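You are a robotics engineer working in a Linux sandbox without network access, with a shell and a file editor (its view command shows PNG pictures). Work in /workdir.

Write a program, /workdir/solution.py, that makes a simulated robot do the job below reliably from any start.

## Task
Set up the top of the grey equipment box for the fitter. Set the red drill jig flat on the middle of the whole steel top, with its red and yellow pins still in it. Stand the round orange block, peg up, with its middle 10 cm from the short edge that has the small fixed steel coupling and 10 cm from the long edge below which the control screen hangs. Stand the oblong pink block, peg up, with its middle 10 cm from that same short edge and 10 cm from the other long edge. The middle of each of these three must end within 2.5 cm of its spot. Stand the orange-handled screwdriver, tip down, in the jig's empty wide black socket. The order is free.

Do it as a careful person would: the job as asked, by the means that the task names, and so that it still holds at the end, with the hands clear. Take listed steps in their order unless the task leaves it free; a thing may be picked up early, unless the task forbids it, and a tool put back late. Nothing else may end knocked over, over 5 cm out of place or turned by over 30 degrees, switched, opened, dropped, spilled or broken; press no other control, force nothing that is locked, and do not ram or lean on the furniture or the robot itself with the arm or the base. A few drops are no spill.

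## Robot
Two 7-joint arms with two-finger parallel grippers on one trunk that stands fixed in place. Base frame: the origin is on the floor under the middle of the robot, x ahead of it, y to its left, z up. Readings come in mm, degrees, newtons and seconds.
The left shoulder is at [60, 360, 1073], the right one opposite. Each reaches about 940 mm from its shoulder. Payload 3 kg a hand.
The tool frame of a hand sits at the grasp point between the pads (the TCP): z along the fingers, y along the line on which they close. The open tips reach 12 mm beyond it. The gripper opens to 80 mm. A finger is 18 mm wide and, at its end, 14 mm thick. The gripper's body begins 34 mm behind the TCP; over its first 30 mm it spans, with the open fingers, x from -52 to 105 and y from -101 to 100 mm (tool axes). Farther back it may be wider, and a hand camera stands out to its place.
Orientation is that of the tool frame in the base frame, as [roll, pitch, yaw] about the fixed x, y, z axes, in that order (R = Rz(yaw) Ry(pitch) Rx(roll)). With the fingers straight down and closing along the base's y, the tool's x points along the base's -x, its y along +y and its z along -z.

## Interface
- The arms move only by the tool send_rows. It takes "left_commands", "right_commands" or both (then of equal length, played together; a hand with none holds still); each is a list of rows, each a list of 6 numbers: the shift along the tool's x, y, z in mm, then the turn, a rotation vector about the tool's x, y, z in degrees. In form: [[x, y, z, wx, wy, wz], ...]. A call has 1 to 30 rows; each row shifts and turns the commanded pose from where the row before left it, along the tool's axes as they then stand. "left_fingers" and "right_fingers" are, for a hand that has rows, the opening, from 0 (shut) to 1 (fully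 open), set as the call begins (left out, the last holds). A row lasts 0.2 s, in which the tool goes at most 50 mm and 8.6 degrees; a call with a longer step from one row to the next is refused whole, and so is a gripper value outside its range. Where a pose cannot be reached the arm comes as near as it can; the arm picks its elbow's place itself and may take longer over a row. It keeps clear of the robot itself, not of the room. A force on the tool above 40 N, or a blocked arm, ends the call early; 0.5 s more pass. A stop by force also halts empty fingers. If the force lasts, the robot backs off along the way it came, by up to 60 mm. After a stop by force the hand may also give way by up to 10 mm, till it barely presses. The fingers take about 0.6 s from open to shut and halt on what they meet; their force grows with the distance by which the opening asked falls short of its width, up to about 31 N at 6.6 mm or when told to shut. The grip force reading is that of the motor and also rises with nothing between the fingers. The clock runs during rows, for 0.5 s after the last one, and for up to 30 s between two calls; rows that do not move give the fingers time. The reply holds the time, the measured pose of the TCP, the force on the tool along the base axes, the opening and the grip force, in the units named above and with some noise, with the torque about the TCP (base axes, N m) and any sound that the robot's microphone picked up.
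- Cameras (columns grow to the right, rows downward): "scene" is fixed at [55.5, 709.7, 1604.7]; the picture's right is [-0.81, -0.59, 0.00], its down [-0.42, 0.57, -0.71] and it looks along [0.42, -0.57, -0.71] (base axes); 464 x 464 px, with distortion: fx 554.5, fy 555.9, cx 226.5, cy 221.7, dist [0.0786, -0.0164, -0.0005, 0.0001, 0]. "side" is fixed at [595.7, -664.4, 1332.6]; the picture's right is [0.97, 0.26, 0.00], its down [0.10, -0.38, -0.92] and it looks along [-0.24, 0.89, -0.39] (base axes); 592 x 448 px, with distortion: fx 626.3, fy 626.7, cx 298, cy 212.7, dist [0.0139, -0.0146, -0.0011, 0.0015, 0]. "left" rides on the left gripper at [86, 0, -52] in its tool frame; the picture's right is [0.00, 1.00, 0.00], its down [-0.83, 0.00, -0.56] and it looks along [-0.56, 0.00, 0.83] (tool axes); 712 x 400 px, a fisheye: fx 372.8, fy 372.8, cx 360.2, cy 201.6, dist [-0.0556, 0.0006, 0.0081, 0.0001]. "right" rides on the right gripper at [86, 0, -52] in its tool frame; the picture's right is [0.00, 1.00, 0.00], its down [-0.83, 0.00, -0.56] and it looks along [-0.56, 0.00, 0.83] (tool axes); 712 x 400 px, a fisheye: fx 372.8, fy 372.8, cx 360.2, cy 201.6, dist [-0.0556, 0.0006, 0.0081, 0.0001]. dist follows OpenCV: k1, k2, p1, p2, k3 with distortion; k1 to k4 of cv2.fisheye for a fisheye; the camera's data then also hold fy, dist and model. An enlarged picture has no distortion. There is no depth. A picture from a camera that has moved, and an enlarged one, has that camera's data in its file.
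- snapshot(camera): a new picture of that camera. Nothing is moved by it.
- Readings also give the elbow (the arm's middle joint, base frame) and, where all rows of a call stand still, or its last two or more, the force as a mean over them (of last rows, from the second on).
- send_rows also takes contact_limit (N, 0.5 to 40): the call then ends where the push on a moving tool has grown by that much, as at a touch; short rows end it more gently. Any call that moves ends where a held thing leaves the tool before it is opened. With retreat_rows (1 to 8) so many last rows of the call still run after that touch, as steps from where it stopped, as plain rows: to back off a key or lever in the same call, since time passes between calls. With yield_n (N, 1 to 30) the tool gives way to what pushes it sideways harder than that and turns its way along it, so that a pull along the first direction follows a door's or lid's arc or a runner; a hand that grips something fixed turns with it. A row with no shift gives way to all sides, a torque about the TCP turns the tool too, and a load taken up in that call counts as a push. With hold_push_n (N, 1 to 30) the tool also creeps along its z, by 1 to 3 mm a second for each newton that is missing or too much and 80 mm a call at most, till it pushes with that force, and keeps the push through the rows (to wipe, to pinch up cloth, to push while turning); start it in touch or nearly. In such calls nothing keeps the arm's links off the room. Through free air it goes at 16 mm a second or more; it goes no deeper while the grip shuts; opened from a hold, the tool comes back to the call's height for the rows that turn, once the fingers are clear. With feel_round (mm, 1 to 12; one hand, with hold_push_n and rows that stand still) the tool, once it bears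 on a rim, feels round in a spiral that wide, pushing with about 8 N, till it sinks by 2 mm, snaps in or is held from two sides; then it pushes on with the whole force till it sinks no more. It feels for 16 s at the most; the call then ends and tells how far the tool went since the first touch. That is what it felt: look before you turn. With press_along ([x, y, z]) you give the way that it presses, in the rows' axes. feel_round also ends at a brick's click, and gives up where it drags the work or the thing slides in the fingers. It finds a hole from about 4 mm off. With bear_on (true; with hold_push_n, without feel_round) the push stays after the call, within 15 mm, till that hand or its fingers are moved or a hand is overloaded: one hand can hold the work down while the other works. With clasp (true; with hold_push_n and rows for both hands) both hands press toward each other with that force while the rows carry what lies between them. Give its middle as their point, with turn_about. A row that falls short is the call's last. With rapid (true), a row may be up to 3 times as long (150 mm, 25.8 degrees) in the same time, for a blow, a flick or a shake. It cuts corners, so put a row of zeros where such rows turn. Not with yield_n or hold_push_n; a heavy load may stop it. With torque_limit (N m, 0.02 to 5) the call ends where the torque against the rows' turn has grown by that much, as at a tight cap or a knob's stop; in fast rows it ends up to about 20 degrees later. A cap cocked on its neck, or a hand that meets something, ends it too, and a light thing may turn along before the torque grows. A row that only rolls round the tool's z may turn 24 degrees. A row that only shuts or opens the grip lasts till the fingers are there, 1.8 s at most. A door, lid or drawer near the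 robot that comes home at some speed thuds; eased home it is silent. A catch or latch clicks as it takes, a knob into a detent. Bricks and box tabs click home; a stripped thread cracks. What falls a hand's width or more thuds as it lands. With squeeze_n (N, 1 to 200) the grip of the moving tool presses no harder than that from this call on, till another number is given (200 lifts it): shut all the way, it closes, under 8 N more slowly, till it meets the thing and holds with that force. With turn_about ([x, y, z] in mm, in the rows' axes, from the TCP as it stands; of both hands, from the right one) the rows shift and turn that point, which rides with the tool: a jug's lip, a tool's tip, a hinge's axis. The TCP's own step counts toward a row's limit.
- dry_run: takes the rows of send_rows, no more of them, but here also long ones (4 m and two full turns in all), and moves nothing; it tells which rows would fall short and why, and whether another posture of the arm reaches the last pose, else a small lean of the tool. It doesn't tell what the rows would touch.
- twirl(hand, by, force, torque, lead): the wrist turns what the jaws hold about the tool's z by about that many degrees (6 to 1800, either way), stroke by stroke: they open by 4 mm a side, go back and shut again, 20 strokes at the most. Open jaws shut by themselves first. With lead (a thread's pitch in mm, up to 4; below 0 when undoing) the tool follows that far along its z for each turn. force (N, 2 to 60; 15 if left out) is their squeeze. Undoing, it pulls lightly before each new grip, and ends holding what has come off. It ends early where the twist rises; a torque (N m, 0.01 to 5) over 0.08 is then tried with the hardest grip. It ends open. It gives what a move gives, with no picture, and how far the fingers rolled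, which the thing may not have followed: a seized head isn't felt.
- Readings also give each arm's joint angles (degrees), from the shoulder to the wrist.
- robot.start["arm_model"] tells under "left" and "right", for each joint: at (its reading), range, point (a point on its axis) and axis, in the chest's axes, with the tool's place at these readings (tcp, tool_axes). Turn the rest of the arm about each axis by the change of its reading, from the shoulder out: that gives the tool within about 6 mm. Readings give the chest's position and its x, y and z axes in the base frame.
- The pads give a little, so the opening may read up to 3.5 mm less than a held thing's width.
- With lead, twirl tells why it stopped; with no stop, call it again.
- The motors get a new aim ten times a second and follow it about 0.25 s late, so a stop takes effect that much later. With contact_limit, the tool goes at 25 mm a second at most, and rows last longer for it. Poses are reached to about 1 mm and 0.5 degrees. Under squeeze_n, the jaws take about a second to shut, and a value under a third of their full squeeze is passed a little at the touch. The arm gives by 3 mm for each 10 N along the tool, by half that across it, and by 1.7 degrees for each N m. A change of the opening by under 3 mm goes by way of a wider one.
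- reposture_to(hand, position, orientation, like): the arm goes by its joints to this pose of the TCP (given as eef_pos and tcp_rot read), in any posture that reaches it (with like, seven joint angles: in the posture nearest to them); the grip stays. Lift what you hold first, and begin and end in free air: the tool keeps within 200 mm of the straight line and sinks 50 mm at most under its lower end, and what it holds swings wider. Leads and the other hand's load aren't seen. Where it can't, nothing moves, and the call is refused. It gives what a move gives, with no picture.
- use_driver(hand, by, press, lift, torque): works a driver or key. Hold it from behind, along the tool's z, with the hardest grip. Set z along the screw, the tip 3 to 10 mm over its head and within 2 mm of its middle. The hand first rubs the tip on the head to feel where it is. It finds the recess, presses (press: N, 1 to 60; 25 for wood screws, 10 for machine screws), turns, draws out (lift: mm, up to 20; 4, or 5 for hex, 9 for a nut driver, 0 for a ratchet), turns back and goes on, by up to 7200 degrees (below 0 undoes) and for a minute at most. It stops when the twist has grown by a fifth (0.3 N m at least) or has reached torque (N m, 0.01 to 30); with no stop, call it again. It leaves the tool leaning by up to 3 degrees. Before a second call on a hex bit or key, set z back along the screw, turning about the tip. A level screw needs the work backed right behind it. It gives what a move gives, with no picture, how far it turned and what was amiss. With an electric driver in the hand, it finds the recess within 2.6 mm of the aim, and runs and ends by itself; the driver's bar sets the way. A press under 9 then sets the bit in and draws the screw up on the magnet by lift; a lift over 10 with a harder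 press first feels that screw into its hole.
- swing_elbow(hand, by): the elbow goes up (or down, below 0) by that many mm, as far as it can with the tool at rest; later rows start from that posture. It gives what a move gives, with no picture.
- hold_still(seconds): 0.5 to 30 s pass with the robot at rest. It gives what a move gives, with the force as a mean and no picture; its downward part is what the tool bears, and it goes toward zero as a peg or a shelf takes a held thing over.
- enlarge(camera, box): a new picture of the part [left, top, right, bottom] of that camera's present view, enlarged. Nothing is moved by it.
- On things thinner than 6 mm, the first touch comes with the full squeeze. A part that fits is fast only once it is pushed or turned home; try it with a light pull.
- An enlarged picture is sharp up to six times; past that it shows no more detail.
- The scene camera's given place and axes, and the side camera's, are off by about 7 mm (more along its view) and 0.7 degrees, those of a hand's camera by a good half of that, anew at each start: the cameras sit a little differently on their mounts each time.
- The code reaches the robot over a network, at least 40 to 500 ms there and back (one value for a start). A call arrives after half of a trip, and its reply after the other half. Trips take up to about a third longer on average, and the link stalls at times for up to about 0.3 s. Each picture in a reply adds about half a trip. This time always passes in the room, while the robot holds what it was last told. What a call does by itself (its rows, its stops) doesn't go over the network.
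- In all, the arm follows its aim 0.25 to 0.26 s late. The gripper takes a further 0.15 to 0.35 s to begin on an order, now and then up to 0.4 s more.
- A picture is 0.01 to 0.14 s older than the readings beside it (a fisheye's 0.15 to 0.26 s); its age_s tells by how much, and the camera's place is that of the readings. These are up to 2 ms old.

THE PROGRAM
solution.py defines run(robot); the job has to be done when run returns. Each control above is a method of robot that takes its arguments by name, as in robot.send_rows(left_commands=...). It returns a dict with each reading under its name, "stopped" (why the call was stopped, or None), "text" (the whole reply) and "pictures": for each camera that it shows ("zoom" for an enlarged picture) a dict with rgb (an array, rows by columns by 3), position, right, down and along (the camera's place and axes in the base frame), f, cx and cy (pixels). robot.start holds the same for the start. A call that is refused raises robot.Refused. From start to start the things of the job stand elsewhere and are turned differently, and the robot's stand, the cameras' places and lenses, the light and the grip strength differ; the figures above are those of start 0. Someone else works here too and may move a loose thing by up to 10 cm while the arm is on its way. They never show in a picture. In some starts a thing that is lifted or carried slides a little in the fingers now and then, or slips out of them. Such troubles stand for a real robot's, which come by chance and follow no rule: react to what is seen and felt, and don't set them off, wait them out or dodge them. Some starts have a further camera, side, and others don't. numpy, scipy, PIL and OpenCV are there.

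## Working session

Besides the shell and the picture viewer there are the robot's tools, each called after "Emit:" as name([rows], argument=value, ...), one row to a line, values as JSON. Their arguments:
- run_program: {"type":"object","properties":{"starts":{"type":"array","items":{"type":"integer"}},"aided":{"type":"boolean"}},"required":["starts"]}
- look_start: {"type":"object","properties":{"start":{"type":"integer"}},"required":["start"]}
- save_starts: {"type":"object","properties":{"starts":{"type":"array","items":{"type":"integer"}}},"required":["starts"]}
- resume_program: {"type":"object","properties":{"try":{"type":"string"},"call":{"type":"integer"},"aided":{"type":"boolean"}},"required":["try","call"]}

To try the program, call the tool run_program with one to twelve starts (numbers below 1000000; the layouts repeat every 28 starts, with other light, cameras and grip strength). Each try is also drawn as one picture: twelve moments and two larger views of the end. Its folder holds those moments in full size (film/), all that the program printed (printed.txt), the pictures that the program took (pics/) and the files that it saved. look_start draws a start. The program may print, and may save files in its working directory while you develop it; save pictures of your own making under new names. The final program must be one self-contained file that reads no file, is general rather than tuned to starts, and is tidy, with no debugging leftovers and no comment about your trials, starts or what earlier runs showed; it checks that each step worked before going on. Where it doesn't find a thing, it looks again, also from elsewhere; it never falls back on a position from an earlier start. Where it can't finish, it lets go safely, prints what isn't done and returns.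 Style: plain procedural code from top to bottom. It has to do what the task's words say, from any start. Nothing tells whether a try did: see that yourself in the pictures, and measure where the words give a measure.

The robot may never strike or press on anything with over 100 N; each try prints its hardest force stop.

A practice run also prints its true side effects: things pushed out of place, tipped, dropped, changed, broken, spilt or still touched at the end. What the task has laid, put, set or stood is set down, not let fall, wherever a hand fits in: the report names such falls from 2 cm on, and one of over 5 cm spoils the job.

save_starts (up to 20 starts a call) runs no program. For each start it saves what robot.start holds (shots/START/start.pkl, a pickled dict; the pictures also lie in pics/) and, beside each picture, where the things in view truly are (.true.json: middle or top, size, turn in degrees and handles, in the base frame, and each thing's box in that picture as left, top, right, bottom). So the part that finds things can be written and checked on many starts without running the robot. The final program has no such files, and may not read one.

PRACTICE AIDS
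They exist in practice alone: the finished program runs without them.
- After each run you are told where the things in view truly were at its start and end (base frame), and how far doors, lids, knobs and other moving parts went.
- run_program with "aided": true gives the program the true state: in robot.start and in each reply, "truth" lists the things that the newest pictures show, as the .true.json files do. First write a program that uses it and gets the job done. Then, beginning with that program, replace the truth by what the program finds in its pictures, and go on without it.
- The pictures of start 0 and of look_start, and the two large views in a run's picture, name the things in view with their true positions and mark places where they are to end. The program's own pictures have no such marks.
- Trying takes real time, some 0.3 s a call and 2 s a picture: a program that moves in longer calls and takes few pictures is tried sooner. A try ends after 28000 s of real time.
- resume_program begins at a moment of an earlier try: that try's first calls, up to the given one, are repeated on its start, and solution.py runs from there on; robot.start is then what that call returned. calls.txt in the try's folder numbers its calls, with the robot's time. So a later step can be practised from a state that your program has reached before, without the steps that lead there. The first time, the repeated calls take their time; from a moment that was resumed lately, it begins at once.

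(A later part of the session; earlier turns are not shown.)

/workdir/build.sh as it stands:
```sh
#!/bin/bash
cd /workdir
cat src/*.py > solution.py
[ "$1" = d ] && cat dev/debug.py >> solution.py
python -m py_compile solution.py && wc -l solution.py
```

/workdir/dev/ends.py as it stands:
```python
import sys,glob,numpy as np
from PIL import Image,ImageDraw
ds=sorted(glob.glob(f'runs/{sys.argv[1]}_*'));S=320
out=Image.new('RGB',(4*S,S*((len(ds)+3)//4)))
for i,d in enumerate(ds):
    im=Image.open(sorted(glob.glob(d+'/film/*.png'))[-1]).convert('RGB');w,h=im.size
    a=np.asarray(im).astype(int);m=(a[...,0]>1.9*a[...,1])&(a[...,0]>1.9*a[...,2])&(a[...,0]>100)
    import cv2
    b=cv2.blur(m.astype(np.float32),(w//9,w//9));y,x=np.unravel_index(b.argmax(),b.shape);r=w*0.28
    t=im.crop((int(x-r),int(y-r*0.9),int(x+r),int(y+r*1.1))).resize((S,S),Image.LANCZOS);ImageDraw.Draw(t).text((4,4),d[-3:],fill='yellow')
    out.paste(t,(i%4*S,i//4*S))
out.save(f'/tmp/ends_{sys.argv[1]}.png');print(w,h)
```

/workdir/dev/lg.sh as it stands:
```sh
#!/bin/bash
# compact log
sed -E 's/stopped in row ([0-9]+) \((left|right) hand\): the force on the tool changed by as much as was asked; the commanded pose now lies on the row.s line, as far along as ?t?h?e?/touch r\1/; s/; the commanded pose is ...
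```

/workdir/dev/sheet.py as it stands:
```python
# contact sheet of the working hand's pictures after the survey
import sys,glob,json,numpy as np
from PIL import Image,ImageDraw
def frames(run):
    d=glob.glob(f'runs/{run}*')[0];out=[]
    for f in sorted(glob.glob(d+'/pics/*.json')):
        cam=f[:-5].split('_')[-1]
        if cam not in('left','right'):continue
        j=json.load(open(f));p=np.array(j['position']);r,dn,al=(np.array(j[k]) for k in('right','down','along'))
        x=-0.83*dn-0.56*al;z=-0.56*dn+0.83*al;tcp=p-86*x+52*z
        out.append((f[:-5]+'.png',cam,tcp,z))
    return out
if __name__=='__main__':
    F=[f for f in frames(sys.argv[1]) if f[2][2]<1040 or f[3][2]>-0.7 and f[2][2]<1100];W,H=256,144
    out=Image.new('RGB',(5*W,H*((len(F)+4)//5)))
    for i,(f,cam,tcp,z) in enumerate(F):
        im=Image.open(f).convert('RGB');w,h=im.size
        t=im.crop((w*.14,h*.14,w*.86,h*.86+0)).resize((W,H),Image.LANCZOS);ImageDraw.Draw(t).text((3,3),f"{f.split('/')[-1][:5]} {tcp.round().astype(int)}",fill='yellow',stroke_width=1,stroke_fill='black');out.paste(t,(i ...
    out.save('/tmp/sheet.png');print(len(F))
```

Emit:
run_program(starts=[324,333], aided=true)

```text
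start 324: the program ran to its end; ended at 316 s after 193 calls; force stops 0; side effects: none; picture: runs/031_start324/film.png
truly, at the start (base frame, mm): drill jig middle [714.0, 276.0, 887.0], turned 0.0 degrees; equipment box top top [604.0, 176.0, 866.0], turned 0.0 degrees; round locating nest middle [430.0, 496.0, 907.0], turned 0.0 degrees; oblong locating nest middle [769.0, 501.0, 907.0], turned 1.0 degrees; torque driver middle [454.0, 226.0, 879.0], turned 0.0 degrees; jig's bush socket top [714.0, 341.0, 867.0], turned 0.0 degrees; coupling dust cap middle [600.0, -79.0, 909.0], turned 0.0 degrees; sealed kit pack middle [595.0, 491.0, 906.0], turned 1.0 degrees; sealed kit pack middle [593.0, 491.0, 879.0], turned 0.0 degrees; red locating pin middle [714.0, 211.0, 919.0], turned 0.0 degrees; pendant stop button middle [361.0, 106.0, 803.0], slid to 0.0 (shut 0.0, open 5.0); yellow locating pin middle [714.0, 276.0, 911.0], turned 0.0 degrees
truly, at the end (base frame, mm): drill jig middle [606.0, 226.0, 887.0], turned -7.0 degrees; equipment box top top [604.0, 176.0, 866.0], turned 0.0 degrees; round locating nest middle [479.0, -17.0, 907.0], turned 0.0 degrees; oblong locating nest middle [727.0, -17.0, 907.0], turned 1.0 degrees; torque driver middle [606.0, 281.0, 949.0], turned -6.0 degrees; jig's bush socket top [614.0, 290.0, 867.0], turned -7.0 degrees; sealed kit pack middle [595.0, 491.0, 906.0], turned 1.0 degrees; sealed kit pack middle [593.0, 491.0, 879.0], turned 0.0 degrees
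truly, parts that move: pendant stop button slides from 0 (shut) to 5 (open) mm: 0 at the start, 0 to 0 on the way, 0 at the end; pendant power switch turns from 0 (shut) to 90 (open) degrees: 90 at the start, 90 to 90 on the way, 90 at the end; equipment box isolator turns from 0 (shut) to 90 (open) degrees: 90 at the start, 90 to 90 on the way, 90 at the end; emergency stop button slides from 0 (shut) to 6 (open) mm: 0 at the start, 0 to 0 on the way, 0 at the end; antenna turns from 0 (shut) to 180 (open) degrees: 0 at the start, 0 to 0 on the way, 0 at the end; blue reset button slides from 0 (shut) to 3 (open) mm: -0 at the start, -0 to -0 on the way, -0 at the end; equipment box door turns from 0 (shut) to 110 (open) degrees: 0 at the start, 0 to 0 on the way, 0 at the end
Done: all four things are in their places.

start 333: the program ran to its end; ended at 339 s after 189 calls; force stops 0; side effects: none; picture: runs/031_start333/film.png
truly, at the start (base frame, mm): drill jig middle [617.0, 140.0, 887.0], turned 0.0 degrees; equipment box top top [507.0, 40.0, 866.0], turned 0.0 degrees; round locating nest middle [333.0, 360.0, 907.0], turned 0.0 degrees; oblong locating nest middle [672.0, 365.0, 907.0], turned 1.0 degrees; torque driver middle [357.0, 90.0, 879.0], turned 0.0 degrees; jig's bush socket top [617.0, 205.0, 867.0], turned 0.0 degrees; sealed kit pack middle [498.0, 355.0, 906.0], turned 1.0 degrees; sealed kit pack middle [496.0, 355.0, 879.0], turned 0.0 degrees; red locating pin middle [617.0, 75.0, 919.0], turned 0.0 degrees; coupling dust cap middle [503.0, -215.0, 909.0], turned 0.0 degrees; yellow locating pin middle [617.0, 140.0, 911.0], turned 0.0 degrees
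truly, at the end (base frame, mm): drill jig middle [507.0, 89.0, 887.0], turned -5.0 degrees; equipment box top top [507.0, 40.0, 866.0], turned 0.0 degrees; round locating nest middle [381.0, -153.0, 907.0], turned 0.0 degrees; oblong locating nest middle [633.0, -156.0, 907.0], turned 1.0 degrees; torque driver middle [517.0, 154.0, 951.0], turned -40.0 degrees; jig's bush socket top [513.0, 154.0, 867.0], turned -5.0 degrees; coupling dust cap middle [503.0, -215.0, 909.0], turned 0.0 degrees; sealed kit pack middle [498.0, 355.0, 906.0], turned 1.0 degrees; sealed kit pack middle [496.0, 355.0, 879.0], turned 0.0 degrees
truly, parts that move: pendant power switch turns from 0 (shut) to 90 (open) degrees: 90 at the start, 90 to 90 on the way, 90 at the end; pendant stop button slides from 0 (shut) to 5 (open) mm: 0 at the start, 0 to 0 on the way, 0 at the end; equipment box isolator turns from 0 (shut) to 90 (open) degrees: 90 at the start, 90 to 90 on the way, 90 at the end; equipment box door turns from 0 (shut) to 110 (open) degrees: 0 at the start, 0 to 0 on the way, 0 at the end; emergency stop button slides from 0 (shut) to 6 (open) mm: 0 at the start, 0 to 0 on the way, 0 at the end; antenna turns from 0 (shut) to 180 (open) degrees: 0 at the start, 0 to 0 on the way, 0 at the end; blue reset button slides from 0 (shut) to 3 (open) mm: -0 at the start, -0 to -0 on the way, -0 at the end
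Done: all four things are in their places.
```

```bash
cd /workdir; for r in 031_start324 031_start333; do echo == $r; dev/lg.sh $r 260 | sed -n '/PLAN jig/,/PLAN oblong/p' | grep -v -E "look|gripcheck|reach|follow|stop" | cut -c1-150; done; python - <<'E'
from PIL import Image,ImageDraw
d='runs/027_start308/pics/'
import glob
N=[f for f in sorted(glob.glob(d+'*.png')) if 150<int(f.split('/')[-1][:3])<206 and f.endswith(('left.png','right.png'))]
print([n.split('/')[-1][:-4] for n in N])
W,H=356,200
o=Image.new('RGB',(4*W,((len(N)+3)//4)*H))
for i,n in enumerate(N):
    t=Image.open(n).convert('RGB').resize((W,H));ImageDraw.Draw(t).text((3,3),n.split('/')[-1][:-4],fill='yellow',stroke_width=1,stroke_fill='black');o.paste(t,(i%4*W,i//4*H))
o.save('/tmp/a.png')
E
```

```text
== 031_start324
[132s/171] PLAN jig left h-45 t0 at[714.9 276.6 909.8] c22 lift9 turn0 to[604.3 228. ]
[153s/190] fingers left 0 -> 26.8 21.0 [0.4, 1.1, 0.5]
[155s/196] row 2 None [712.1, 276.0, 913.1] [0.9, -0.5, -10.0] [0.01, 0.06, 0.0] 26.8 21.3 [713.0, 276.0, 887.0] 0.0 0
[157s/198] row 8 3 [712.3, 274.4, 923.7] [-2.5, -1.0, 0.0] [-0.03, 0.11, -0.01] 21.5 20.9 [712.0, 276.0, 887.0] 0.0 0
[158s/200] fingers left 46.0 -> 46.2 0.1 [1.0, 0.4, 0.0]
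[162s/206] PLAN jig left h-45 t0 at[713.8 276.5 909.8] c22 lift1 turn-0 to[604.3 228. ]
[178s/223] fingers left 0 -> 27.0 20.5 [-1.7, -1.8, 0.1]
[180s/228] row 1 None [713.2, 276.3, 910.6] [-1.8, -3.2, -0.4] [0.01, -0.06, 0.04] 27.0 20.3 [713.0, 276.0, 887.0] 0.0 0
[186s/237] row 8 12 [604.9, 226.5, 911.2] [3.1, 0.8, 1.4] [-0.01, -0.04, 0.01] 26.8 21.1 [606.0, 226.0, 887.0] -7.0 0
[187s/240] row 8 3 [604.9, 226.5, 911.2] [0.9, 0.4, -1.0] [-0.07, 0.08, -0.04] 26.8 20.6 [606.0, 226.0, 887.0] -7.0 0
[188s/241] fingers left 50.8 -> 50.7 0.1 [-0.3, -0.6, -0.3]
[192s/247] PLAN oblong left h1 t0 at[770.3 501.6 914.5] c15 lift9 turn-0 to[729.3 -16. ]
== 031_start333
[144s/183] PLAN jig left h-45 t0 at[618.2 140.5 909.9] c22 lift9 turn-0 to[507.8 90.1]
[170s/209] fingers left 0 -> 26.8 24.1 [1.0, 0.6, 0.3]
[172s/214] row 2 None [618.2, 138.3, 917.0] [-1.2, -0.9, -1.5] [-0.12, 0.24, 0.0] 21.5 10.5 [616.0, 140.0, 887.0] 0.0 0
[174s/216] fingers left 46.0 -> 46.0 0.0 [-0.6, 0.4, -0.1]
[177s/222] PLAN jig left h-45 t0 at[617.8 139.7 909.9] c22 lift1 turn0 to[507.8 90.1]
[192s/237] fingers left 0 -> 26.9 23.9 [-2.2, 1.5, 0.1]
[195s/243] row 1 None [617.7, 138.5, 910.4] [0.1, 0.6, -2.6] [0.06, -0.05, 0.06] 26.9 24.0 [616.0, 140.0, 887.0] 0.0 0
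[201s/253] row 8 12 [507.1, 88.0, 911.5] [2.2, 0.4, -3.6] [-0.03, 0.03, -0.02] 27.1 24.2 [507.0, 89.0, 887.0] -5.0 0
[202s/255] row 8 3 [507.1, 88.0, 911.5] [0.3, -0.3, -1.6] [-0.07, 0.1, 0.07] 27.1 23.9 [507.0, 89.0, 887.0] -5.0 0
[204s/257] fingers left 51.1 -> 50.4 0.1 [0.0, 0.6, -0.7]
[208s/264] PLAN oblong left h1 t0 at[673.8 365.7 914.6] c15 lift9 turn0 to[632.8 -153.9]
['155_left', '156_right', '163_left', '164_right', '181_left', '182_right', '187_left', '188_right', '202_right', '204_left']
```

View /tmp/a.png

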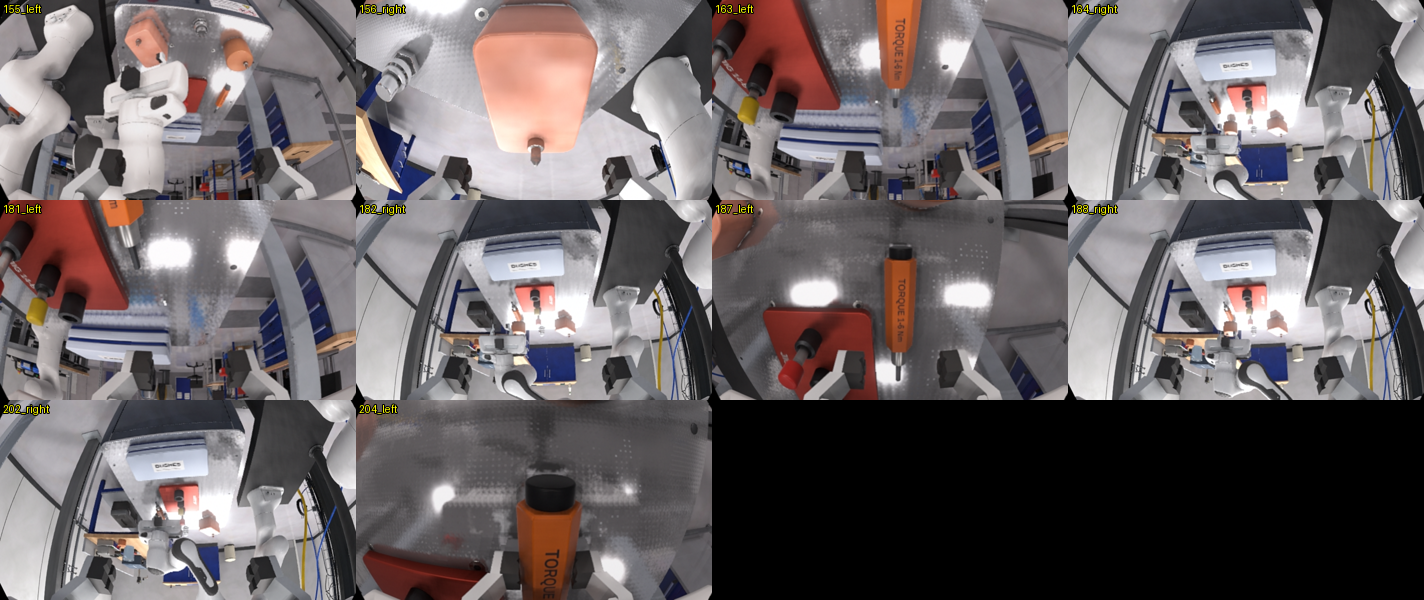

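```bash
cd /workdir; ./build.sh; cp solution.py /tmp/clean_v5.py; rm -rf src_bak7; cp -r src src_bak7; grep -c -i -E "truth|debug|pickle|open\(" solution.py
```

```text
1454 solution.py
0
```

Emit:
run_program(starts=[337,339,340,342,343,345,346,348,350,351,353,355], aided=false)

```text
start 337: the program ran to its end; ended at 530 s after 344 calls; force stops 0; side effects: none; picture: runs/032_start337/film.png
truly, at the start (base frame, mm): drill jig middle [664.0, 393.0, 887.0], turned 0.0 degrees; equipment box top top [554.0, 293.0, 866.0], turned 0.0 degrees; round locating nest middle [380.0, 613.0, 907.0], turned 0.0 degrees; oblong locating nest middle [719.0, 618.0, 907.0], turned 1.0 degrees; torque driver middle [404.0, 343.0, 879.0], turned 0.0 degrees; jig's bush socket top [664.0, 458.0, 867.0], turned 0.0 degrees; sealed kit pack middle [545.0, 608.0, 906.0], turned 1.0 degrees; coupling dust cap middle [550.0, 38.0, 909.0], turned 0.0 degrees; sealed kit pack middle [543.0, 608.0, 879.0], turned 0.0 degrees; yellow locating pin middle [664.0, 393.0, 911.0], turned 0.0 degrees; pendant power switch middle [311.0, 403.0, 795.0], turned to 90.0 degrees (shut 0.0, open 90.0); red locating pin middle [664.0, 328.0, 919.0], turned 0.0 degrees
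truly, at the end (base frame, mm): drill jig middle [553.0, 346.0, 887.0], turned -1.0 degrees; equipment box top top [554.0, 293.0, 866.0], turned 0.0 degrees; round locating nest middle [433.0, 101.0, 907.0], turned -1.0 degrees; oblong locating nest middle [680.0, 100.0, 907.0], turned 1.0 degrees; torque driver middle [555.0, 419.0, 951.0], turned 0.0 degrees; jig's bush socket top [555.0, 411.0, 867.0], turned -1.0 degrees; sealed kit pack middle [545.0, 608.0, 906.0], turned 1.0 degrees; sealed kit pack middle [543.0, 608.0, 879.0], turned 0.0 degrees; yellow locating pin middle [554.0, 347.0, 911.0], turned -1.0 degrees
truly, parts that move: pendant power switch turns from 0 (shut) to 90 (open) degrees: 90 at the start, 90 to 90 on the way, 90 at the end; pendant stop button slides from 0 (shut) to 5 (open) mm: 0 at the start, 0 to 0 on the way, 0 at the end; equipment box isolator turns from 0 (shut) to 90 (open) degrees: 90 at the start, 90 to 90 on the way, 90 at the end; antenna turns from 0 (shut) to 180 (open) degrees: 0 at the start, 0 to 0 on the way, 0 at the end; emergency stop button slides from 0 (shut) to 6 (open) mm: 0 at the start, 0 to 0 on the way, 0 at the end; blue reset button slides from 0 (shut) to 3 (open) mm: -0 at the start, -0 to -0 on the way, -0 at the end; equipment box door turns from 0 (shut) to 110 (open) degrees: 0 at the start, 0 to 0 on the way, 0 at the end
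Done: all four things are in their places.

start 339: the program ran to its end; ended at 278 s after 165 calls; force stops 0; side effects: none; picture: runs/032_start339/film.png
truly, at the start (base frame, mm): drill jig middle [614.0, 66.0, 887.0], turned 0.0 degrees; equipment box top top [504.0, -34.0, 866.0], turned 0.0 degrees; round locating nest middle [330.0, 286.0, 907.0], turned 0.0 degrees; oblong locating nest middle [669.0, 291.0, 907.0], turned 1.0 degrees; torque driver middle [354.0, 16.0, 879.0], turned 0.0 degrees; jig's bush socket top [614.0, 131.0, 867.0], turned 0.0 degrees; sealed kit pack middle [495.0, 281.0, 906.0], turned 1.0 degrees; sealed kit pack middle [493.0, 281.0, 879.0], turned 0.0 degrees; red locating pin middle [614.0, 1.0, 919.0], turned 0.0 degrees; yellow locating pin middle [614.0, 66.0, 911.0], turned 0.0 degrees; coupling dust cap middle [500.0, -289.0, 909.0], turned 0.0 degrees
truly, at the end (base frame, mm): drill jig middle [506.0, 13.0, 887.0], turned 1.0 degrees; equipment box top top [504.0, -34.0, 866.0], turned 0.0 degrees; round locating nest middle [377.0, -229.0, 907.0], turned 0.0 degrees; oblong locating nest middle [631.0, -230.0, 907.0], turned 1.0 degrees; torque driver middle [505.0, 76.0, 951.0], turned -44.0 degrees; jig's bush socket top [505.0, 78.0, 867.0], turned 1.0 degrees; coupling dust cap middle [500.0, -289.0, 909.0], turned 0.0 degrees; sealed kit pack middle [495.0, 281.0, 906.0], turned 1.0 degrees; sealed kit pack middle [493.0, 281.0, 879.0], turned 0.0 degrees
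truly, parts that move: pendant power switch turns from 0 (shut) to 90 (open) degrees: 90 at the start, 90 to 90 on the way, 90 at the end; pendant stop button slides from 0 (shut) to 5 (open) mm: 0 at the start, 0 to 0 on the way, 0 at the end; antenna turns from 0 (shut) to 180 (open) degrees: 0 at the start, 0 to 0 on the way, 0 at the end; equipment box isolator turns from 0 (shut) to 90 (open) degrees: 90 at the start, 90 to 90 on the way, 90 at the end; equipment box door turns from 0 (shut) to 110 (open) degrees: 0 at the start, 0 to 0 on the way, 0 at the end; emergency stop button slides from 0 (shut) to 6 (open) mm: 0 at the start, 0 to 0 on the way, 0 at the end; blue reset button slides from 0 (shut) to 3 (open) mm: -0 at the start, -0 to -0 on the way, -0 at the end
Done: all four things are in their places.

start 340: the program ran to its end; ended at 318 s after 173 calls; force stops 0; side effects: none; picture: runs/032_start340/film.png
truly, at the start (base frame, mm): drill jig middle [664.0, 394.0, 887.0], turned 0.0 degrees; equipment box top top [554.0, 294.0, 866.0], turned 0.0 degrees; round locating nest middle [380.0, 614.0, 907.0], turned 0.0 degrees; oblong locating nest middle [719.0, 619.0, 907.0], turned 1.0 degrees; torque driver middle [404.0, 344.0, 879.0], turned 0.0 degrees; jig's bush socket top [664.0, 459.0, 867.0], turned 0.0 degrees; coupling dust cap middle [550.0, 39.0, 909.0], turned 0.0 degrees; sealed kit pack middle [545.0, 609.0, 906.0], turned 1.0 degrees; sealed kit pack middle [543.0, 609.0, 879.0], turned 0.0 degrees; pendant power switch middle [311.0, 404.0, 795.0], turned to 90.0 degrees (shut 0.0, open 90.0); red locating pin middle [664.0, 329.0, 919.0], turned 0.0 degrees; yellow locating pin middle [664.0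, 394.0, 911.0], turned 0.0 degrees
truly, at the end (base frame, mm): drill jig middle [556.0, 344.0, 887.0], turned 0.0 degrees; equipment box top top [554.0, 294.0, 866.0], turned 0.0 degrees; round locating nest middle [429.0, 101.0, 907.0], turned 1.0 degrees; oblong locating nest middle [678.0, 102.0, 907.0], turned 2.0 degrees; torque driver middle [556.0, 411.0, 951.0], turned -40.0 degrees; jig's bush socket top [556.0, 409.0, 867.0], turned 0.0 degrees; sealed kit pack middle [545.0, 609.0, 906.0], turned 1.0 degrees; sealed kit pack middle [543.0, 609.0, 879.0], turned 0.0 degrees
truly, parts that move: pendant power switch turns from 0 (shut) to 90 (open) degrees: 90 at the start, 90 to 90 on the way, 90 at the end; pendant stop button slides from 0 (shut) to 5 (open) mm: 0 at the start, 0 to 0 on the way, 0 at the end; emergency stop button slides from 0 (shut) to 6 (open) mm: 0 at the start, 0 to 0 on the way, 0 at the end; antenna turns from 0 (shut) to 180 (open) degrees: 0 at the start, 0 to 0 on the way, 0 at the end; blue reset button slides from 0 (shut) to 3 (open) mm: -0 at the start, -0 to -0 on the way, -0 at the end; equipment box isolator turns from 0 (shut) to 90 (open) degrees: 90 at the start, 90 to 90 on the way, 90 at the end; equipment box door turns from 0 (shut) to 110 (open) degrees: 0 at the start, 0 to 0 on the way, 0 at the end
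Done: all four things are in their places.

start 342: the program ran to its end; ended at 351 s after 212 calls; force stops 0; side effects: none; picture: runs/032_start342/film.png
truly, at the start (base frame, mm): drill jig middle [664.0, 367.0, 887.0], turned 0.0 degrees; equipment box top top [554.0, 267.0, 866.0], turned 0.0 degrees; round locating nest middle [380.0, 587.0, 907.0], turned 0.0 degrees; oblong locating nest middle [719.0, 592.0, 907.0], turned 1.0 degrees; torque driver middle [404.0, 317.0, 879.0], turned 0.0 degrees; jig's bush socket top [664.0, 432.0, 867.0], turned 0.0 degrees; coupling dust cap middle [550.0, 12.0, 909.0], turned 0.0 degrees; sealed kit pack middle [545.0, 582.0, 906.0], turned 1.0 degrees; sealed kit pack middle [543.0, 582.0, 879.0], turned 0.0 degrees; red locating pin middle [664.0, 302.0, 919.0], turned 0.0 degrees; yellow locating pin middle [664.0, 367.0, 911.0], turned 0.0 degrees; pendant power switch middle [311.0, 377.0, 795.0], turned to 90.0 degrees (shut 0.0, open 90.0)
truly, at the end (base frame, mm): drill jig middle [554.0, 320.0, 887.0], turned 0.0 degrees; equipment box top top [554.0, 267.0, 866.0], turned 0.0 degrees; round locating nest middle [428.0, 76.0, 907.0], turned 0.0 degrees; oblong locating nest middle [677.0, 76.0, 907.0], turned 0.0 degrees; torque driver middle [554.0, 385.0, 951.0], turned -41.0 degrees; jig's bush socket top [554.0, 385.0, 867.0], turned 0.0 degrees; sealed kit pack middle [545.0, 582.0, 906.0], turned 1.0 degrees; sealed kit pack middle [543.0, 582.0, 879.0], turned 0.0 degrees
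truly, parts that move: pendant power switch turns from 0 (shut) to 90 (open) degrees: 90 at the start, 90 to 90 on the way, 90 at the end; pendant stop button slides from 0 (shut) to 5 (open) mm: 0 at the start, 0 to 0 on the way, 0 at the end; equipment box isolator turns from 0 (shut) to 90 (open) degrees: 90 at the start, 90 to 90 on the way, 90 at the end; antenna turns from 0 (shut) to 180 (open) degrees: 0 at the start, 0 to 0 on the way, 0 at the end; emergency stop button slides from 0 (shut) to 6 (open) mm: 0 at the start, 0 to 0 on the way, 0 at the end; blue reset button slides from 0 (shut) to 3 (open) mm: -0 at the start, -0 to -0 on the way, -0 at the end; equipment box door turns from 0 (shut) to 110 (open) degrees: 0 at the start, 0 to 0 on the way, 0 at the end
Done: all four things are in their places.

start 343: the program ran to its end; ended at 354 s after 201 calls; force stops 0; side effects: none; picture: runs/032_start343/film.png
truly, at the start (base frame, mm): drill jig middle [599.0, 140.0, 887.0], turned 0.0 degrees; equipment box top top [489.0, 40.0, 866.0], turned 0.0 degrees; round locating nest middle [315.0, 360.0, 907.0], turned 0.0 degrees; oblong locating nest middle [654.0, 365.0, 907.0], turned 1.0 degrees; torque driver middle [339.0, 90.0, 879.0], turned 0.0 degrees; jig's bush socket top [599.0, 205.0, 867.0], turned 0.0 degrees; sealed kit pack middle [480.0, 355.0, 906.0], turned 1.0 degrees; red locating pin middle [599.0, 75.0, 919.0], turned 0.0 degrees; sealed kit pack middle [478.0, 355.0, 879.0], turned 0.0 degrees; coupling dust cap middle [485.0, -215.0, 909.0], turned 0.0 degrees; yellow locating pin middle [599.0, 140.0, 911.0], turned 0.0 degrees
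truly, at the end (base frame, mm): drill jig middle [491.0, 93.0, 887.0], turned 0.0 degrees; equipment box top top [489.0, 40.0, 866.0], turned 0.0 degrees; round locating nest middle [366.0, -154.0, 907.0], turned 0.0 degrees; oblong locating nest middle [619.0, -151.0, 907.0], turned 1.0 degrees; torque driver middle [492.0, 158.0, 951.0], turned 80.0 degrees; jig's bush socket top [491.0, 158.0, 867.0], turned 0.0 degrees; coupling dust cap middle [485.0, -215.0, 909.0], turned 0.0 degrees; sealed kit pack middle [480.0, 355.0, 906.0], turned 1.0 degrees; sealed kit pack middle [478.0, 355.0, 879.0], turned 0.0 degrees
truly, parts that move: pendant power switch turns from 0 (shut) to 90 (open) degrees: 90 at the start, 90 to 90 on the way, 90 at the end; pendant stop button slides from 0 (shut) to 5 (open) mm: 0 at the start, 0 to 0 on the way, 0 at the end; antenna turns from 0 (shut) to 180 (open) degrees: 0 at the start, 0 to 0 on the way, 0 at the end; emergency stop button slides from 0 (shut) to 6 (open) mm: -0 at the start, -0 to -0 on the way, 0 at the end; blue reset button slides from 0 (shut) to 3 (open) mm: -0 at the start, -0 to -0 on the way, -0 at the end; equipment box isolator turns from 0 (shut) to 90 (open) degrees: 90 at the start, 90 to 90 on the way, 90 at the end; equipment box door turns from 0 (shut) to 110 (open) degrees: 0 at the start, 0 to 0 on the way, 0 at the end
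Done: all four things are in their places.

start 345: the program ran to its end; ended at 312 s after 166 calls; force stops 0; side effects: none; picture: runs/032_start345/film.png
truly, at the start (base frame, mm): drill jig middle [714.0, 245.0, 887.0], turned 0.0 degrees; equipment box top top [604.0, 145.0, 866.0], turned 0.0 degrees; round locating nest middle [430.0, 465.0, 907.0], turned 0.0 degrees; oblong locating nest middle [769.0, 470.0, 907.0], turned 1.0 degrees; torque driver middle [454.0, 195.0, 879.0], turned 0.0 degrees; jig's bush socket top [714.0, 310.0, 867.0], turned 0.0 degrees; coupling dust cap middle [600.0, -110.0, 909.0], turned 0.0 degrees; red locating pin middle [714.0, 180.0, 919.0], turned 0.0 degrees; sealed kit pack middle [595.0, 460.0, 906.0], turned 1.0 degrees; sealed kit pack middle [593.0, 460.0, 879.0], turned 0.0 degrees; yellow locating pin middle [714.0, 245.0, 911.0], turned 0.0 degrees; pendant power switch middle [361.0, 255.0, 795.0], turned to 90.0 degrees (shut 0.0, open 90.0); pendant stop button middle [361.0, 75.0, 803.0], slid to 0.0 (shut 0.0, open 5.0)
truly, at the end (base frame, mm): drill jig middle [605.0, 195.0, 887.0], turned 0.0 degrees; equipment box top top [604.0, 145.0, 866.0], turned 0.0 degrees; round locating nest middle [479.0, -48.0, 907.0], turned 0.0 degrees; oblong locating nest middle [729.0, -46.0, 907.0], turned 1.0 degrees; torque driver middle [606.0, 258.0, 951.0], turned 0.0 degrees; jig's bush socket top [605.0, 260.0, 867.0], turned 0.0 degrees; sealed kit pack middle [595.0, 460.0, 906.0], turned 1.0 degrees; sealed kit pack middle [593.0, 460.0, 879.0], turned 0.0 degrees
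truly, parts that move: pendant power switch turns from 0 (shut) to 90 (open) degrees: 90 at the start, 90 to 90 on the way, 90 at the end; pendant stop button slides from 0 (shut) to 5 (open) mm: 0 at the start, 0 to 0 on the way, 0 at the end; equipment box isolator turns from 0 (shut) to 90 (open) degrees: 90 at the start, 90 to 90 on the way, 90 at the end; antenna turns from 0 (shut) to 180 (open) degrees: 0 at the start, 0 to 0 on the way, 0 at the end; emergency stop button slides from 0 (shut) to 6 (open) mm: 0 at the start, 0 to 0 on the way, 0 at the end; blue reset button slides from 0 (shut) to 3 (open) mm: -0 at the start, -0 to -0 on the way, -0 at the end; equipment box door turns from 0 (shut) to 110 (open) degrees: 0 at the start, 0 to 0 on the way, 0 at the end
Done: all four things are in their places.

start 346: the program ran to its end; ended at 324 s after 176 calls; force stops 0; side effects: none; picture: runs/032_start346/film.png
truly, at the start (base frame, mm): drill jig middle [664.0, 106.0, 887.0], turned 0.0 degrees; equipment box top top [554.0, 6.0, 866.0], turned 0.0 degrees; round locating nest middle [380.0, 326.0, 907.0], turned 0.0 degrees; oblong locating nest middle [719.0, 331.0, 907.0], turned 1.0 degrees; torque driver middle [404.0, 56.0, 879.0], turned 0.0 degrees; jig's bush socket top [664.0, 171.0, 867.0], turned 0.0 degrees; coupling dust cap middle [550.0, -249.0, 909.0], turned 0.0 degrees; sealed kit pack middle [545.0, 321.0, 906.0], turned 1.0 degrees; sealed kit pack middle [543.0, 321.0, 879.0], turned 0.0 degrees; red locating pin middle [664.0, 41.0, 919.0], turned 0.0 degrees; yellow locating pin middle [664.0, 106.0, 911.0], turned 0.0 degrees; emergency stop button middle [687.0, -311.0, 749.0], slid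 to 0.0 (shut 0.0, open 6.0)
truly, at the end (base frame, mm): drill jig middle [557.0, 54.0, 887.0], turned 0.0 degrees; equipment box top top [554.0, 6.0, 866.0], turned 0.0 degrees; round locating nest middle [430.0, -191.0, 907.0], turned -1.0 degrees; oblong locating nest middle [678.0, -189.0, 907.0], turned -28.0 degrees; torque driver middle [556.0, 117.0, 951.0], turned 40.0 degrees; jig's bush socket top [557.0, 119.0, 867.0], turned 0.0 degrees; coupling dust cap middle [550.0, -249.0, 909.0], turned 0.0 degrees; sealed kit pack middle [545.0, 321.0, 906.0], turned 1.0 degrees; sealed kit pack middle [543.0, 321.0, 879.0], turned 0.0 degrees
truly, parts that move: emergency stop button slides from 0 (shut) to 6 (open) mm: 0 at the start, 0 to 0 on the way, 0 at the end; pendant power switch turns from 0 (shut) to 90 (open) degrees: 90 at the start, 90 to 90 on the way, 90 at the end; pendant stop button slides from 0 (shut) to 5 (open) mm: 0 at the start, 0 to 0 on the way, 0 at the end; antenna turns from 0 (shut) to 180 (open) degrees: 0 at the start, 0 to 0 on the way, 0 at the end; equipment box isolator turns from 0 (shut) to 90 (open) degrees: 90 at the start, 90 to 90 on the way, 90 at the end; equipment box door turns from 0 (shut) to 110 (open) degrees: 0 at the start, 0 to 0 on the way, 0 at the end; blue reset button slides from 0 (shut) to 3 (open) mm: -0 at the start, -0 to -0 on the way, -0 at the end
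Done: all four things are in their places.

start 348: the program ran to its end; ended at 366 s after 205 calls; force stops 0; side effects: none; picture: runs/032_start348/film.png
truly, at the start (base frame, mm): drill jig middle [664.0, 266.0, 887.0], turned 0.0 degrees; equipment box top top [554.0, 166.0, 866.0], turned 0.0 degrees; round locating nest middle [380.0, 486.0, 907.0], turned 0.0 degrees; oblong locating nest middle [719.0, 491.0, 907.0], turned 1.0 degrees; torque driver middle [404.0, 216.0, 879.0], turned 0.0 degrees; jig's bush socket top [664.0, 331.0, 867.0], turned 0.0 degrees; coupling dust cap middle [550.0, -89.0, 909.0], turned 0.0 degrees; sealed kit pack middle [545.0, 481.0, 906.0], turned 1.0 degrees; red locating pin middle [664.0, 201.0, 919.0], turned 0.0 degrees; sealed kit pack middle [543.0, 481.0, 879.0], turned 0.0 degrees; yellow locating pin middle [664.0, 266.0, 911.0], turned 0.0 degrees; pendant power switch middle [311.0, 276.0, 795.0], turned to 90.0 degrees (shut 0.0, open 90.0)
truly, at the end (base frame, mm): drill jig middle [555.0, 220.0, 887.0], turned 0.0 degrees; equipment box top top [554.0, 166.0, 866.0], turned 0.0 degrees; round locating nest middle [429.0, -26.0, 907.0], turned -1.0 degrees; oblong locating nest middle [679.0, -24.0, 907.0], turned 1.0 degrees; torque driver middle [554.0, 290.0, 951.0], turned 80.0 degrees; jig's bush socket top [556.0, 285.0, 867.0], turned 0.0 degrees; sealed kit pack middle [545.0, 481.0, 906.0], turned 1.0 degrees; sealed kit pack middle [543.0, 481.0, 879.0], turned 0.0 degrees
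truly, parts that move: pendant power switch turns from 0 (shut) to 90 (open) degrees: 90 at the start, 90 to 90 on the way, 90 at the end; pendant stop button slides from 0 (shut) to 5 (open) mm: 0 at the start, 0 to 0 on the way, 0 at the end; equipment box isolator turns from 0 (shut) to 90 (open) degrees: 90 at the start, 90 to 90 on the way, 90 at the end; emergency stop button slides from 0 (shut) to 6 (open) mm: 0 at the start, 0 to 0 on the way, 0 at the end; antenna turns from 0 (shut) to 180 (open) degrees: 0 at the start, 0 to 0 on the way, 0 at the end; blue reset button slides from 0 (shut) to 3 (open) mm: -0 at the start, -0 to -0 on the way, -0 at the end; equipment box door turns from 0 (shut) to 110 (open) degrees: 0 at the start, 0 to 0 on the way, 0 at the end
Done: all four things are in their places.

start 350: the program ran to its end; ended at 416 s after 285 calls; force stops 0; side effects: none; picture: runs/032_start350/film.png
truly, at the start (base frame, mm): drill jig middle [649.0, 140.0, 887.0], turned 0.0 degrees; equipment box top top [539.0, 40.0, 866.0], turned 0.0 degrees; round locating nest middle [365.0, 360.0, 907.0], turned 0.0 degrees; oblong locating nest middle [704.0, 365.0, 907.0], turned 1.0 degrees; torque driver middle [389.0, 90.0, 879.0], turned 0.0 degrees; jig's bush socket top [649.0, 205.0, 867.0], turned 0.0 degrees; sealed kit pack middle [530.0, 355.0, 906.0], turned 1.0 degrees; coupling dust cap middle [535.0, -215.0, 909.0], turned 0.0 degrees; sealed kit pack middle [528.0, 355.0, 879.0], turned 0.0 degrees; red locating pin middle [649.0, 75.0, 919.0], turned 0.0 degrees; yellow locating pin middle [649.0, 140.0, 911.0], turned 0.0 degrees
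truly, at the end (base frame, mm): drill jig middle [540.0, 90.0, 887.0], turned 0.0 degrees; equipment box top top [539.0, 40.0, 866.0], turned 0.0 degrees; round locating nest middle [413.0, -155.0, 907.0], turned 0.0 degrees; oblong locating nest middle [664.0, -155.0, 907.0], turned 1.0 degrees; torque driver middle [541.0, 153.0, 951.0], turned -41.0 degrees; jig's bush socket top [541.0, 155.0, 867.0], turned 0.0 degrees; coupling dust cap middle [535.0, -215.0, 909.0], turned 0.0 degrees; sealed kit pack middle [530.0, 355.0, 906.0], turned 1.0 degrees; sealed kit pack middle [528.0, 355.0, 879.0], turned 0.0 degrees
truly, parts that move: pendant power switch turns from 0 (shut) to 90 (open) degrees: 90 at the start, 90 to 90 on the way, 90 at the end; pendant stop button slides from 0 (shut) to 5 (open) mm: 0 at the start, 0 to 0 on the way, 0 at the end; equipment box isolator turns from 0 (shut) to 90 (open) degrees: 90 at the start, 90 to 90 on the way, 90 at the end; equipment box door turns from 0 (shut) to 110 (open) degrees: 0 at the start, 0 to 0 on the way, 0 at the end; antenna turns from 0 (shut) to 180 (open) degrees: 0 at the start, 0 to 0 on the way, 0 at the end; emergency stop button slides from 0 (shut) to 6 (open) mm: 0 at the start, 0 to 0 on the way, 0 at the end; blue reset button slides from 0 (shut) to 3 (open) mm: -0 at the start, -0 to -0 on the way, -0 at the end
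Done: all four things are in their places.

start 351: the program ran to its end; ended at 361 s after 230 calls; force stops 0; side effects: none; picture: runs/032_start351/film.png
truly, at the start (base frame, mm): drill jig middle [664.0, 220.0, 887.0], turned 0.0 degrees; equipment box top top [554.0, 120.0, 866.0], turned 0.0 degrees; round locating nest middle [380.0, 440.0, 907.0], turned 0.0 degrees; oblong locating nest middle [719.0, 445.0, 907.0], turned 1.0 degrees; torque driver middle [404.0, 170.0, 879.0], turned 0.0 degrees; jig's bush socket top [664.0, 285.0, 867.0], turned 0.0 degrees; sealed kit pack middle [545.0, 435.0, 906.0], turned 1.0 degrees; coupling dust cap middle [550.0, -135.0, 909.0], turned 0.0 degrees; sealed kit pack middle [543.0, 435.0, 879.0], turned 0.0 degrees; yellow locating pin middle [664.0, 220.0, 911.0], turned 0.0 degrees; red locating pin middle [664.0, 155.0, 919.0], turned 0.0 degrees; pendant power switch middle [311.0, 230.0, 795.0], turned to 90.0 degrees (shut 0.0, open 90.0)
truly, at the end (base frame, mm): drill jig middle [555.0, 169.0, 887.0], turned -11.0 degrees; equipment box top top [554.0, 120.0, 866.0], turned 0.0 degrees; round locating nest middle [424.0, -77.0, 907.0], turned 0.0 degrees; oblong locating nest middle [679.0, -75.0, 907.0], turned 1.0 degrees; torque driver middle [564.0, 232.0, 951.0], turned 80.0 degrees; jig's bush socket top [568.0, 233.0, 867.0], turned -11.0 degrees; sealed kit pack middle [545.0, 435.0, 906.0], turned 1.0 degrees; sealed kit pack middle [543.0, 435.0, 879.0], turned 0.0 degrees
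truly, parts that move: pendant power switch turns from 0 (shut) to 90 (open) degrees: 90 at the start, 90 to 90 on the way, 90 at the end; equipment box isolator turns from 0 (shut) to 90 (open) degrees: 90 at the start, 90 to 90 on the way, 90 at the end; pendant stop button slides from 0 (shut) to 5 (open) mm: 0 at the start, 0 to 0 on the way, 0 at the end; emergency stop button slides from 0 (shut) to 6 (open) mm: 0 at the start, 0 to 0 on the way, 0 at the end; antenna turns from 0 (shut) to 180 (open) degrees: 0 at the start, 0 to 0 on the way, 0 at the end; blue reset button slides from 0 (shut) to 3 (open) mm: -0 at the start, -0 to -0 on the way, -0 at the end; equipment box door turns from 0 (shut) to 110 (open) degrees: 0 at the start, 0 to 0 on the way, 0 at the end
Done: all four things are in their places.

start 353: the program ran to its end; ended at 447 s after 297 calls; force stops 0; side effects: none; picture: runs/032_start353/film.png
truly, at the start (base frame, mm): drill jig middle [714.0, -17.0, 887.0], turned 0.0 degrees; equipment box top top [604.0, -117.0, 866.0], turned 0.0 degrees; round locating nest middle [430.0, 203.0, 907.0], turned 0.0 degrees; oblong locating nest middle [769.0, 208.0, 907.0], turned 1.0 degrees; torque driver middle [454.0, -67.0, 879.0], turned 0.0 degrees; jig's bush socket top [714.0, 48.0, 867.0], turned 0.0 degrees; sealed kit pack middle [595.0, 198.0, 906.0], turned 1.0 degrees; sealed kit pack middle [593.0, 198.0, 879.0], turned 0.0 degrees; coupling dust cap middle [600.0, -372.0, 909.0], turned 0.0 degrees; red locating pin middle [714.0, -82.0, 919.0], turned 0.0 degrees; yellow locating pin middle [714.0, -17.0, 911.0], turned 0.0 degrees; pendant power switch middle [361.0, -7.0, 795.0], turned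 to 90.0 degrees (shut 0.0, open 90.0)
truly, at the end (base frame, mm): drill jig middle [605.0, -67.0, 887.0], turned 1.0 degrees; equipment box top top [604.0, -117.0, 866.0], turned 0.0 degrees; round locating nest middle [479.0, -311.0, 907.0], turned 0.0 degrees; oblong locating nest middle [732.0, -308.0, 907.0], turned 2.0 degrees; torque driver middle [596.0, -12.0, 949.0], turned 9.0 degrees; jig's bush socket top [604.0, -2.0, 867.0], turned 1.0 degrees; coupling dust cap middle [600.0, -372.0, 909.0], turned 0.0 degrees; sealed kit pack middle [595.0, 198.0, 906.0], turned 1.0 degrees
truly, parts that move: pendant power switch turns from 0 (shut) to 90 (open) degrees: 90 at the start, 90 to 90 on the way, 90 at the end; pendant stop button slides from 0 (shut) to 5 (open) mm: 0 at the start, 0 to 0 on the way, 0 at the end; equipment box isolator turns from 0 (shut) to 90 (open) degrees: 90 at the start, 90 to 90 on the way, 90 at the end; equipment box door turns from 0 (shut) to 110 (open) degrees: 0 at the start, 0 to 0 on the way, 0 at the end; antenna turns from 0 (shut) to 180 (open) degrees: 0 at the start, 0 to 0 on the way, 0 at the end; emergency stop button slides from 0 (shut) to 6 (open) mm: 0 at the start, 0 to 0 on the way, -0 at the end
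Done: all four things are in their places.

start 355: the program ran to its end; ended at 379 s after 228 calls; force stops 0; side effects: none; picture: runs/032_start355/film.png
truly, at the start (base frame, mm): drill jig middle [714.0, 287.0, 887.0], turned 0.0 degrees; equipment box top top [604.0, 187.0, 866.0], turned 0.0 degrees; round locating nest middle [430.0, 507.0, 907.0], turned 0.0 degrees; oblong locating nest middle [769.0, 512.0, 907.0], turned 1.0 degrees; torque driver middle [454.0, 237.0, 879.0], turned 0.0 degrees; jig's bush socket top [714.0, 352.0, 867.0], turned 0.0 degrees; sealed kit pack middle [595.0, 502.0, 906.0], turned 1.0 degrees; coupling dust cap middle [600.0, -68.0, 909.0], turned 0.0 degrees; sealed kit pack middle [593.0, 502.0, 879.0], turned 0.0 degrees; pendant power switch middle [361.0, 297.0, 795.0], turned to 90.0 degrees (shut 0.0, open 90.0); red locating pin middle [714.0, 222.0, 919.0], turned 0.0 degrees; pendant stop button middle [361.0, 117.0, 803.0], slid to 0.0 (shut 0.0, open 5.0); yellow locating pin middle [714.0, 287.0, 911.0], turned 0.0 degrees
truly, at the end (base frame, mm): drill jig middle [606.0, 236.0, 887.0], turned 0.0 degrees; equipment box top top [604.0, 187.0, 866.0], turned 0.0 degrees; round locating nest middle [479.0, -8.0, 907.0], turned 2.0 degrees; oblong locating nest middle [730.0, -7.0, 907.0], turned 1.0 degrees; torque driver middle [606.0, 305.0, 951.0], turned 0.0 degrees; jig's bush socket top [606.0, 301.0, 867.0], turned 0.0 degrees; sealed kit pack middle [595.0, 502.0, 906.0], turned 1.0 degrees; sealed kit pack middle [593.0, 502.0, 879.0], turned 0.0 degrees
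truly, parts that move: pendant power switch turns from 0 (shut) to 90 (open) degrees: 90 at the start, 90 to 90 on the way, 90 at the end; pendant stop button slides from 0 (shut) to 5 (open) mm: 0 at the start, 0 to 0 on the way, 0 at the end; equipment box isolator turns from 0 (shut) to 90 (open) degrees: 90 at the start, 90 to 90 on the way, 90 at the end; antenna turns from 0 (shut) to 180 (open) degrees: 0 at the start, 0 to 0 on the way, 0 at the end; emergency stop button slides from 0 (shut) to 6 (open) mm: 0 at the start, 0 to 0 on the way, 0 at the end; blue reset button slides from 0 (shut) to 3 (open) mm: -0 at the start, -0 to -0 on the way, -0 at the end; equipment box door turns from 0 (shut) to 110 (open) degrees: 0 at the start, 0 to 0 on the way, 0 at the end
Done: all four things are in their places.
```

```bash
cd /workdir; python dev/ends.py 032; python - <<'E'
import sys;sys.path.insert(0,'dev')
from sheet import frames
import numpy as np
# top XY, then true end XY of jig, round, oblong as reported
D={337:((554,293),(553,346),(433,101),(680,100)),339:((504,-34),(506,13),(377,-229),(631,-230)),340:((554,294),(556,344),(429,101),(678,102)),342:((554,267),(554,320),(428,76),(677,76)),343:((489,40),(491,93),(366,-154),(619,-151)),345:((604,145),(605,195),(479,-48),(729,-46)),346:((554,6),(557,54),(430,-191),(678,-189)),348:((554,166),(555,220),(429,-26),(679,-24)),350:((539,40),(540,90),(413,-155),(664,-155)),351:((554,120),(555,169),(424,-77),(679,-75)),353:((604,-117),(605,-67),(479,-311),(732,-308)),355:((604,187),(606,236),(479,-8),(730,-7))}
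for s,(t,*p) in D.items():
    e=np.linalg.norm(np.array(p)-t-[(0,50),(-125,-194),(125,-194)],axis=1).round(1)
    F=frames(f'032_start{s}');print(s,e,' '.join(f"{f.split('/')[-1][:5]}({t[0]:.0f},{t[1]:.0f},{t[2]:.0f})" for f,c,t,z in F if t[2]<945))
E
```

```text
640 400
337 [3.2 4.5 1.4] 059_l(381,614,919) 109_l(396,516,920) 139_l(664,394,909) 168_l(616,369,911) 196_l(720,619,914) 251_l(405,259,883) 337_l(410,233,885)
339 [3.6 2.2 2.8] 055_r(329,287,923) 083_l(616,63,908) 112_l(669,290,914) 145_l(356,-9,884)
340 [2.  1.  2.2] 059_l(380,615,918) 091_l(663,396,910) 120_l(722,620,915) 155_l(403,322,885)
342 [3.  3.2 3.6] 053_l(379,586,919) 079_l(662,366,911) 109_l(718,593,915) 136_l(733,544,916) 169_l(401,292,885) 199_l(400,293,882)
343 [3.6 2.  5.8] 060_r(316,359,922) 093_l(406,183,918) 123_l(596,137,910) 151_l(651,365,916) 184_r(340,66,885)
345 [1. 1. 3.] 060_l(432,464,918) 089_l(716,244,910) 113_l(771,470,915) 148_l(456,172,885)
346 [3.6 3.2 1.4] 060_r(379,328,918) 093_l(666,106,910) 122_l(720,330,915) 156_r(402,33,883)
348 [4.1 2.  4. ] 059_l(382,482,922) 091_l(665,264,910) 120_l(720,490,914) 153_r(405,193,885)
350 [1.  1.4 1. ] 060_r(364,358,918) 093_l(649,142,910) 122_l(705,367,915) 175_l(343,37,883)
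351 [1.4 5.8 1. ] 055_l(385,443,923) 084_l(666,222,910) 107_l(665,220,911) 136_l(721,447,915) 169_r(402,148,882)
353 [1.  0.  4.2] 059_r(429,203,918) 092_l(715,-16,910) 120_l(772,209,915) 150_r(749,7,914) 205_l(606,-65,909) 233_l(497,-24,886) 257_l(647,-65,911) 288_l(458,-48,884)
355 [2.2 1.  1. ] 059_l(430,507,919) 088_l(497,29,919) 118_l(716,287,911) 147_l(771,511,916) 181_l(458,214,885)
```

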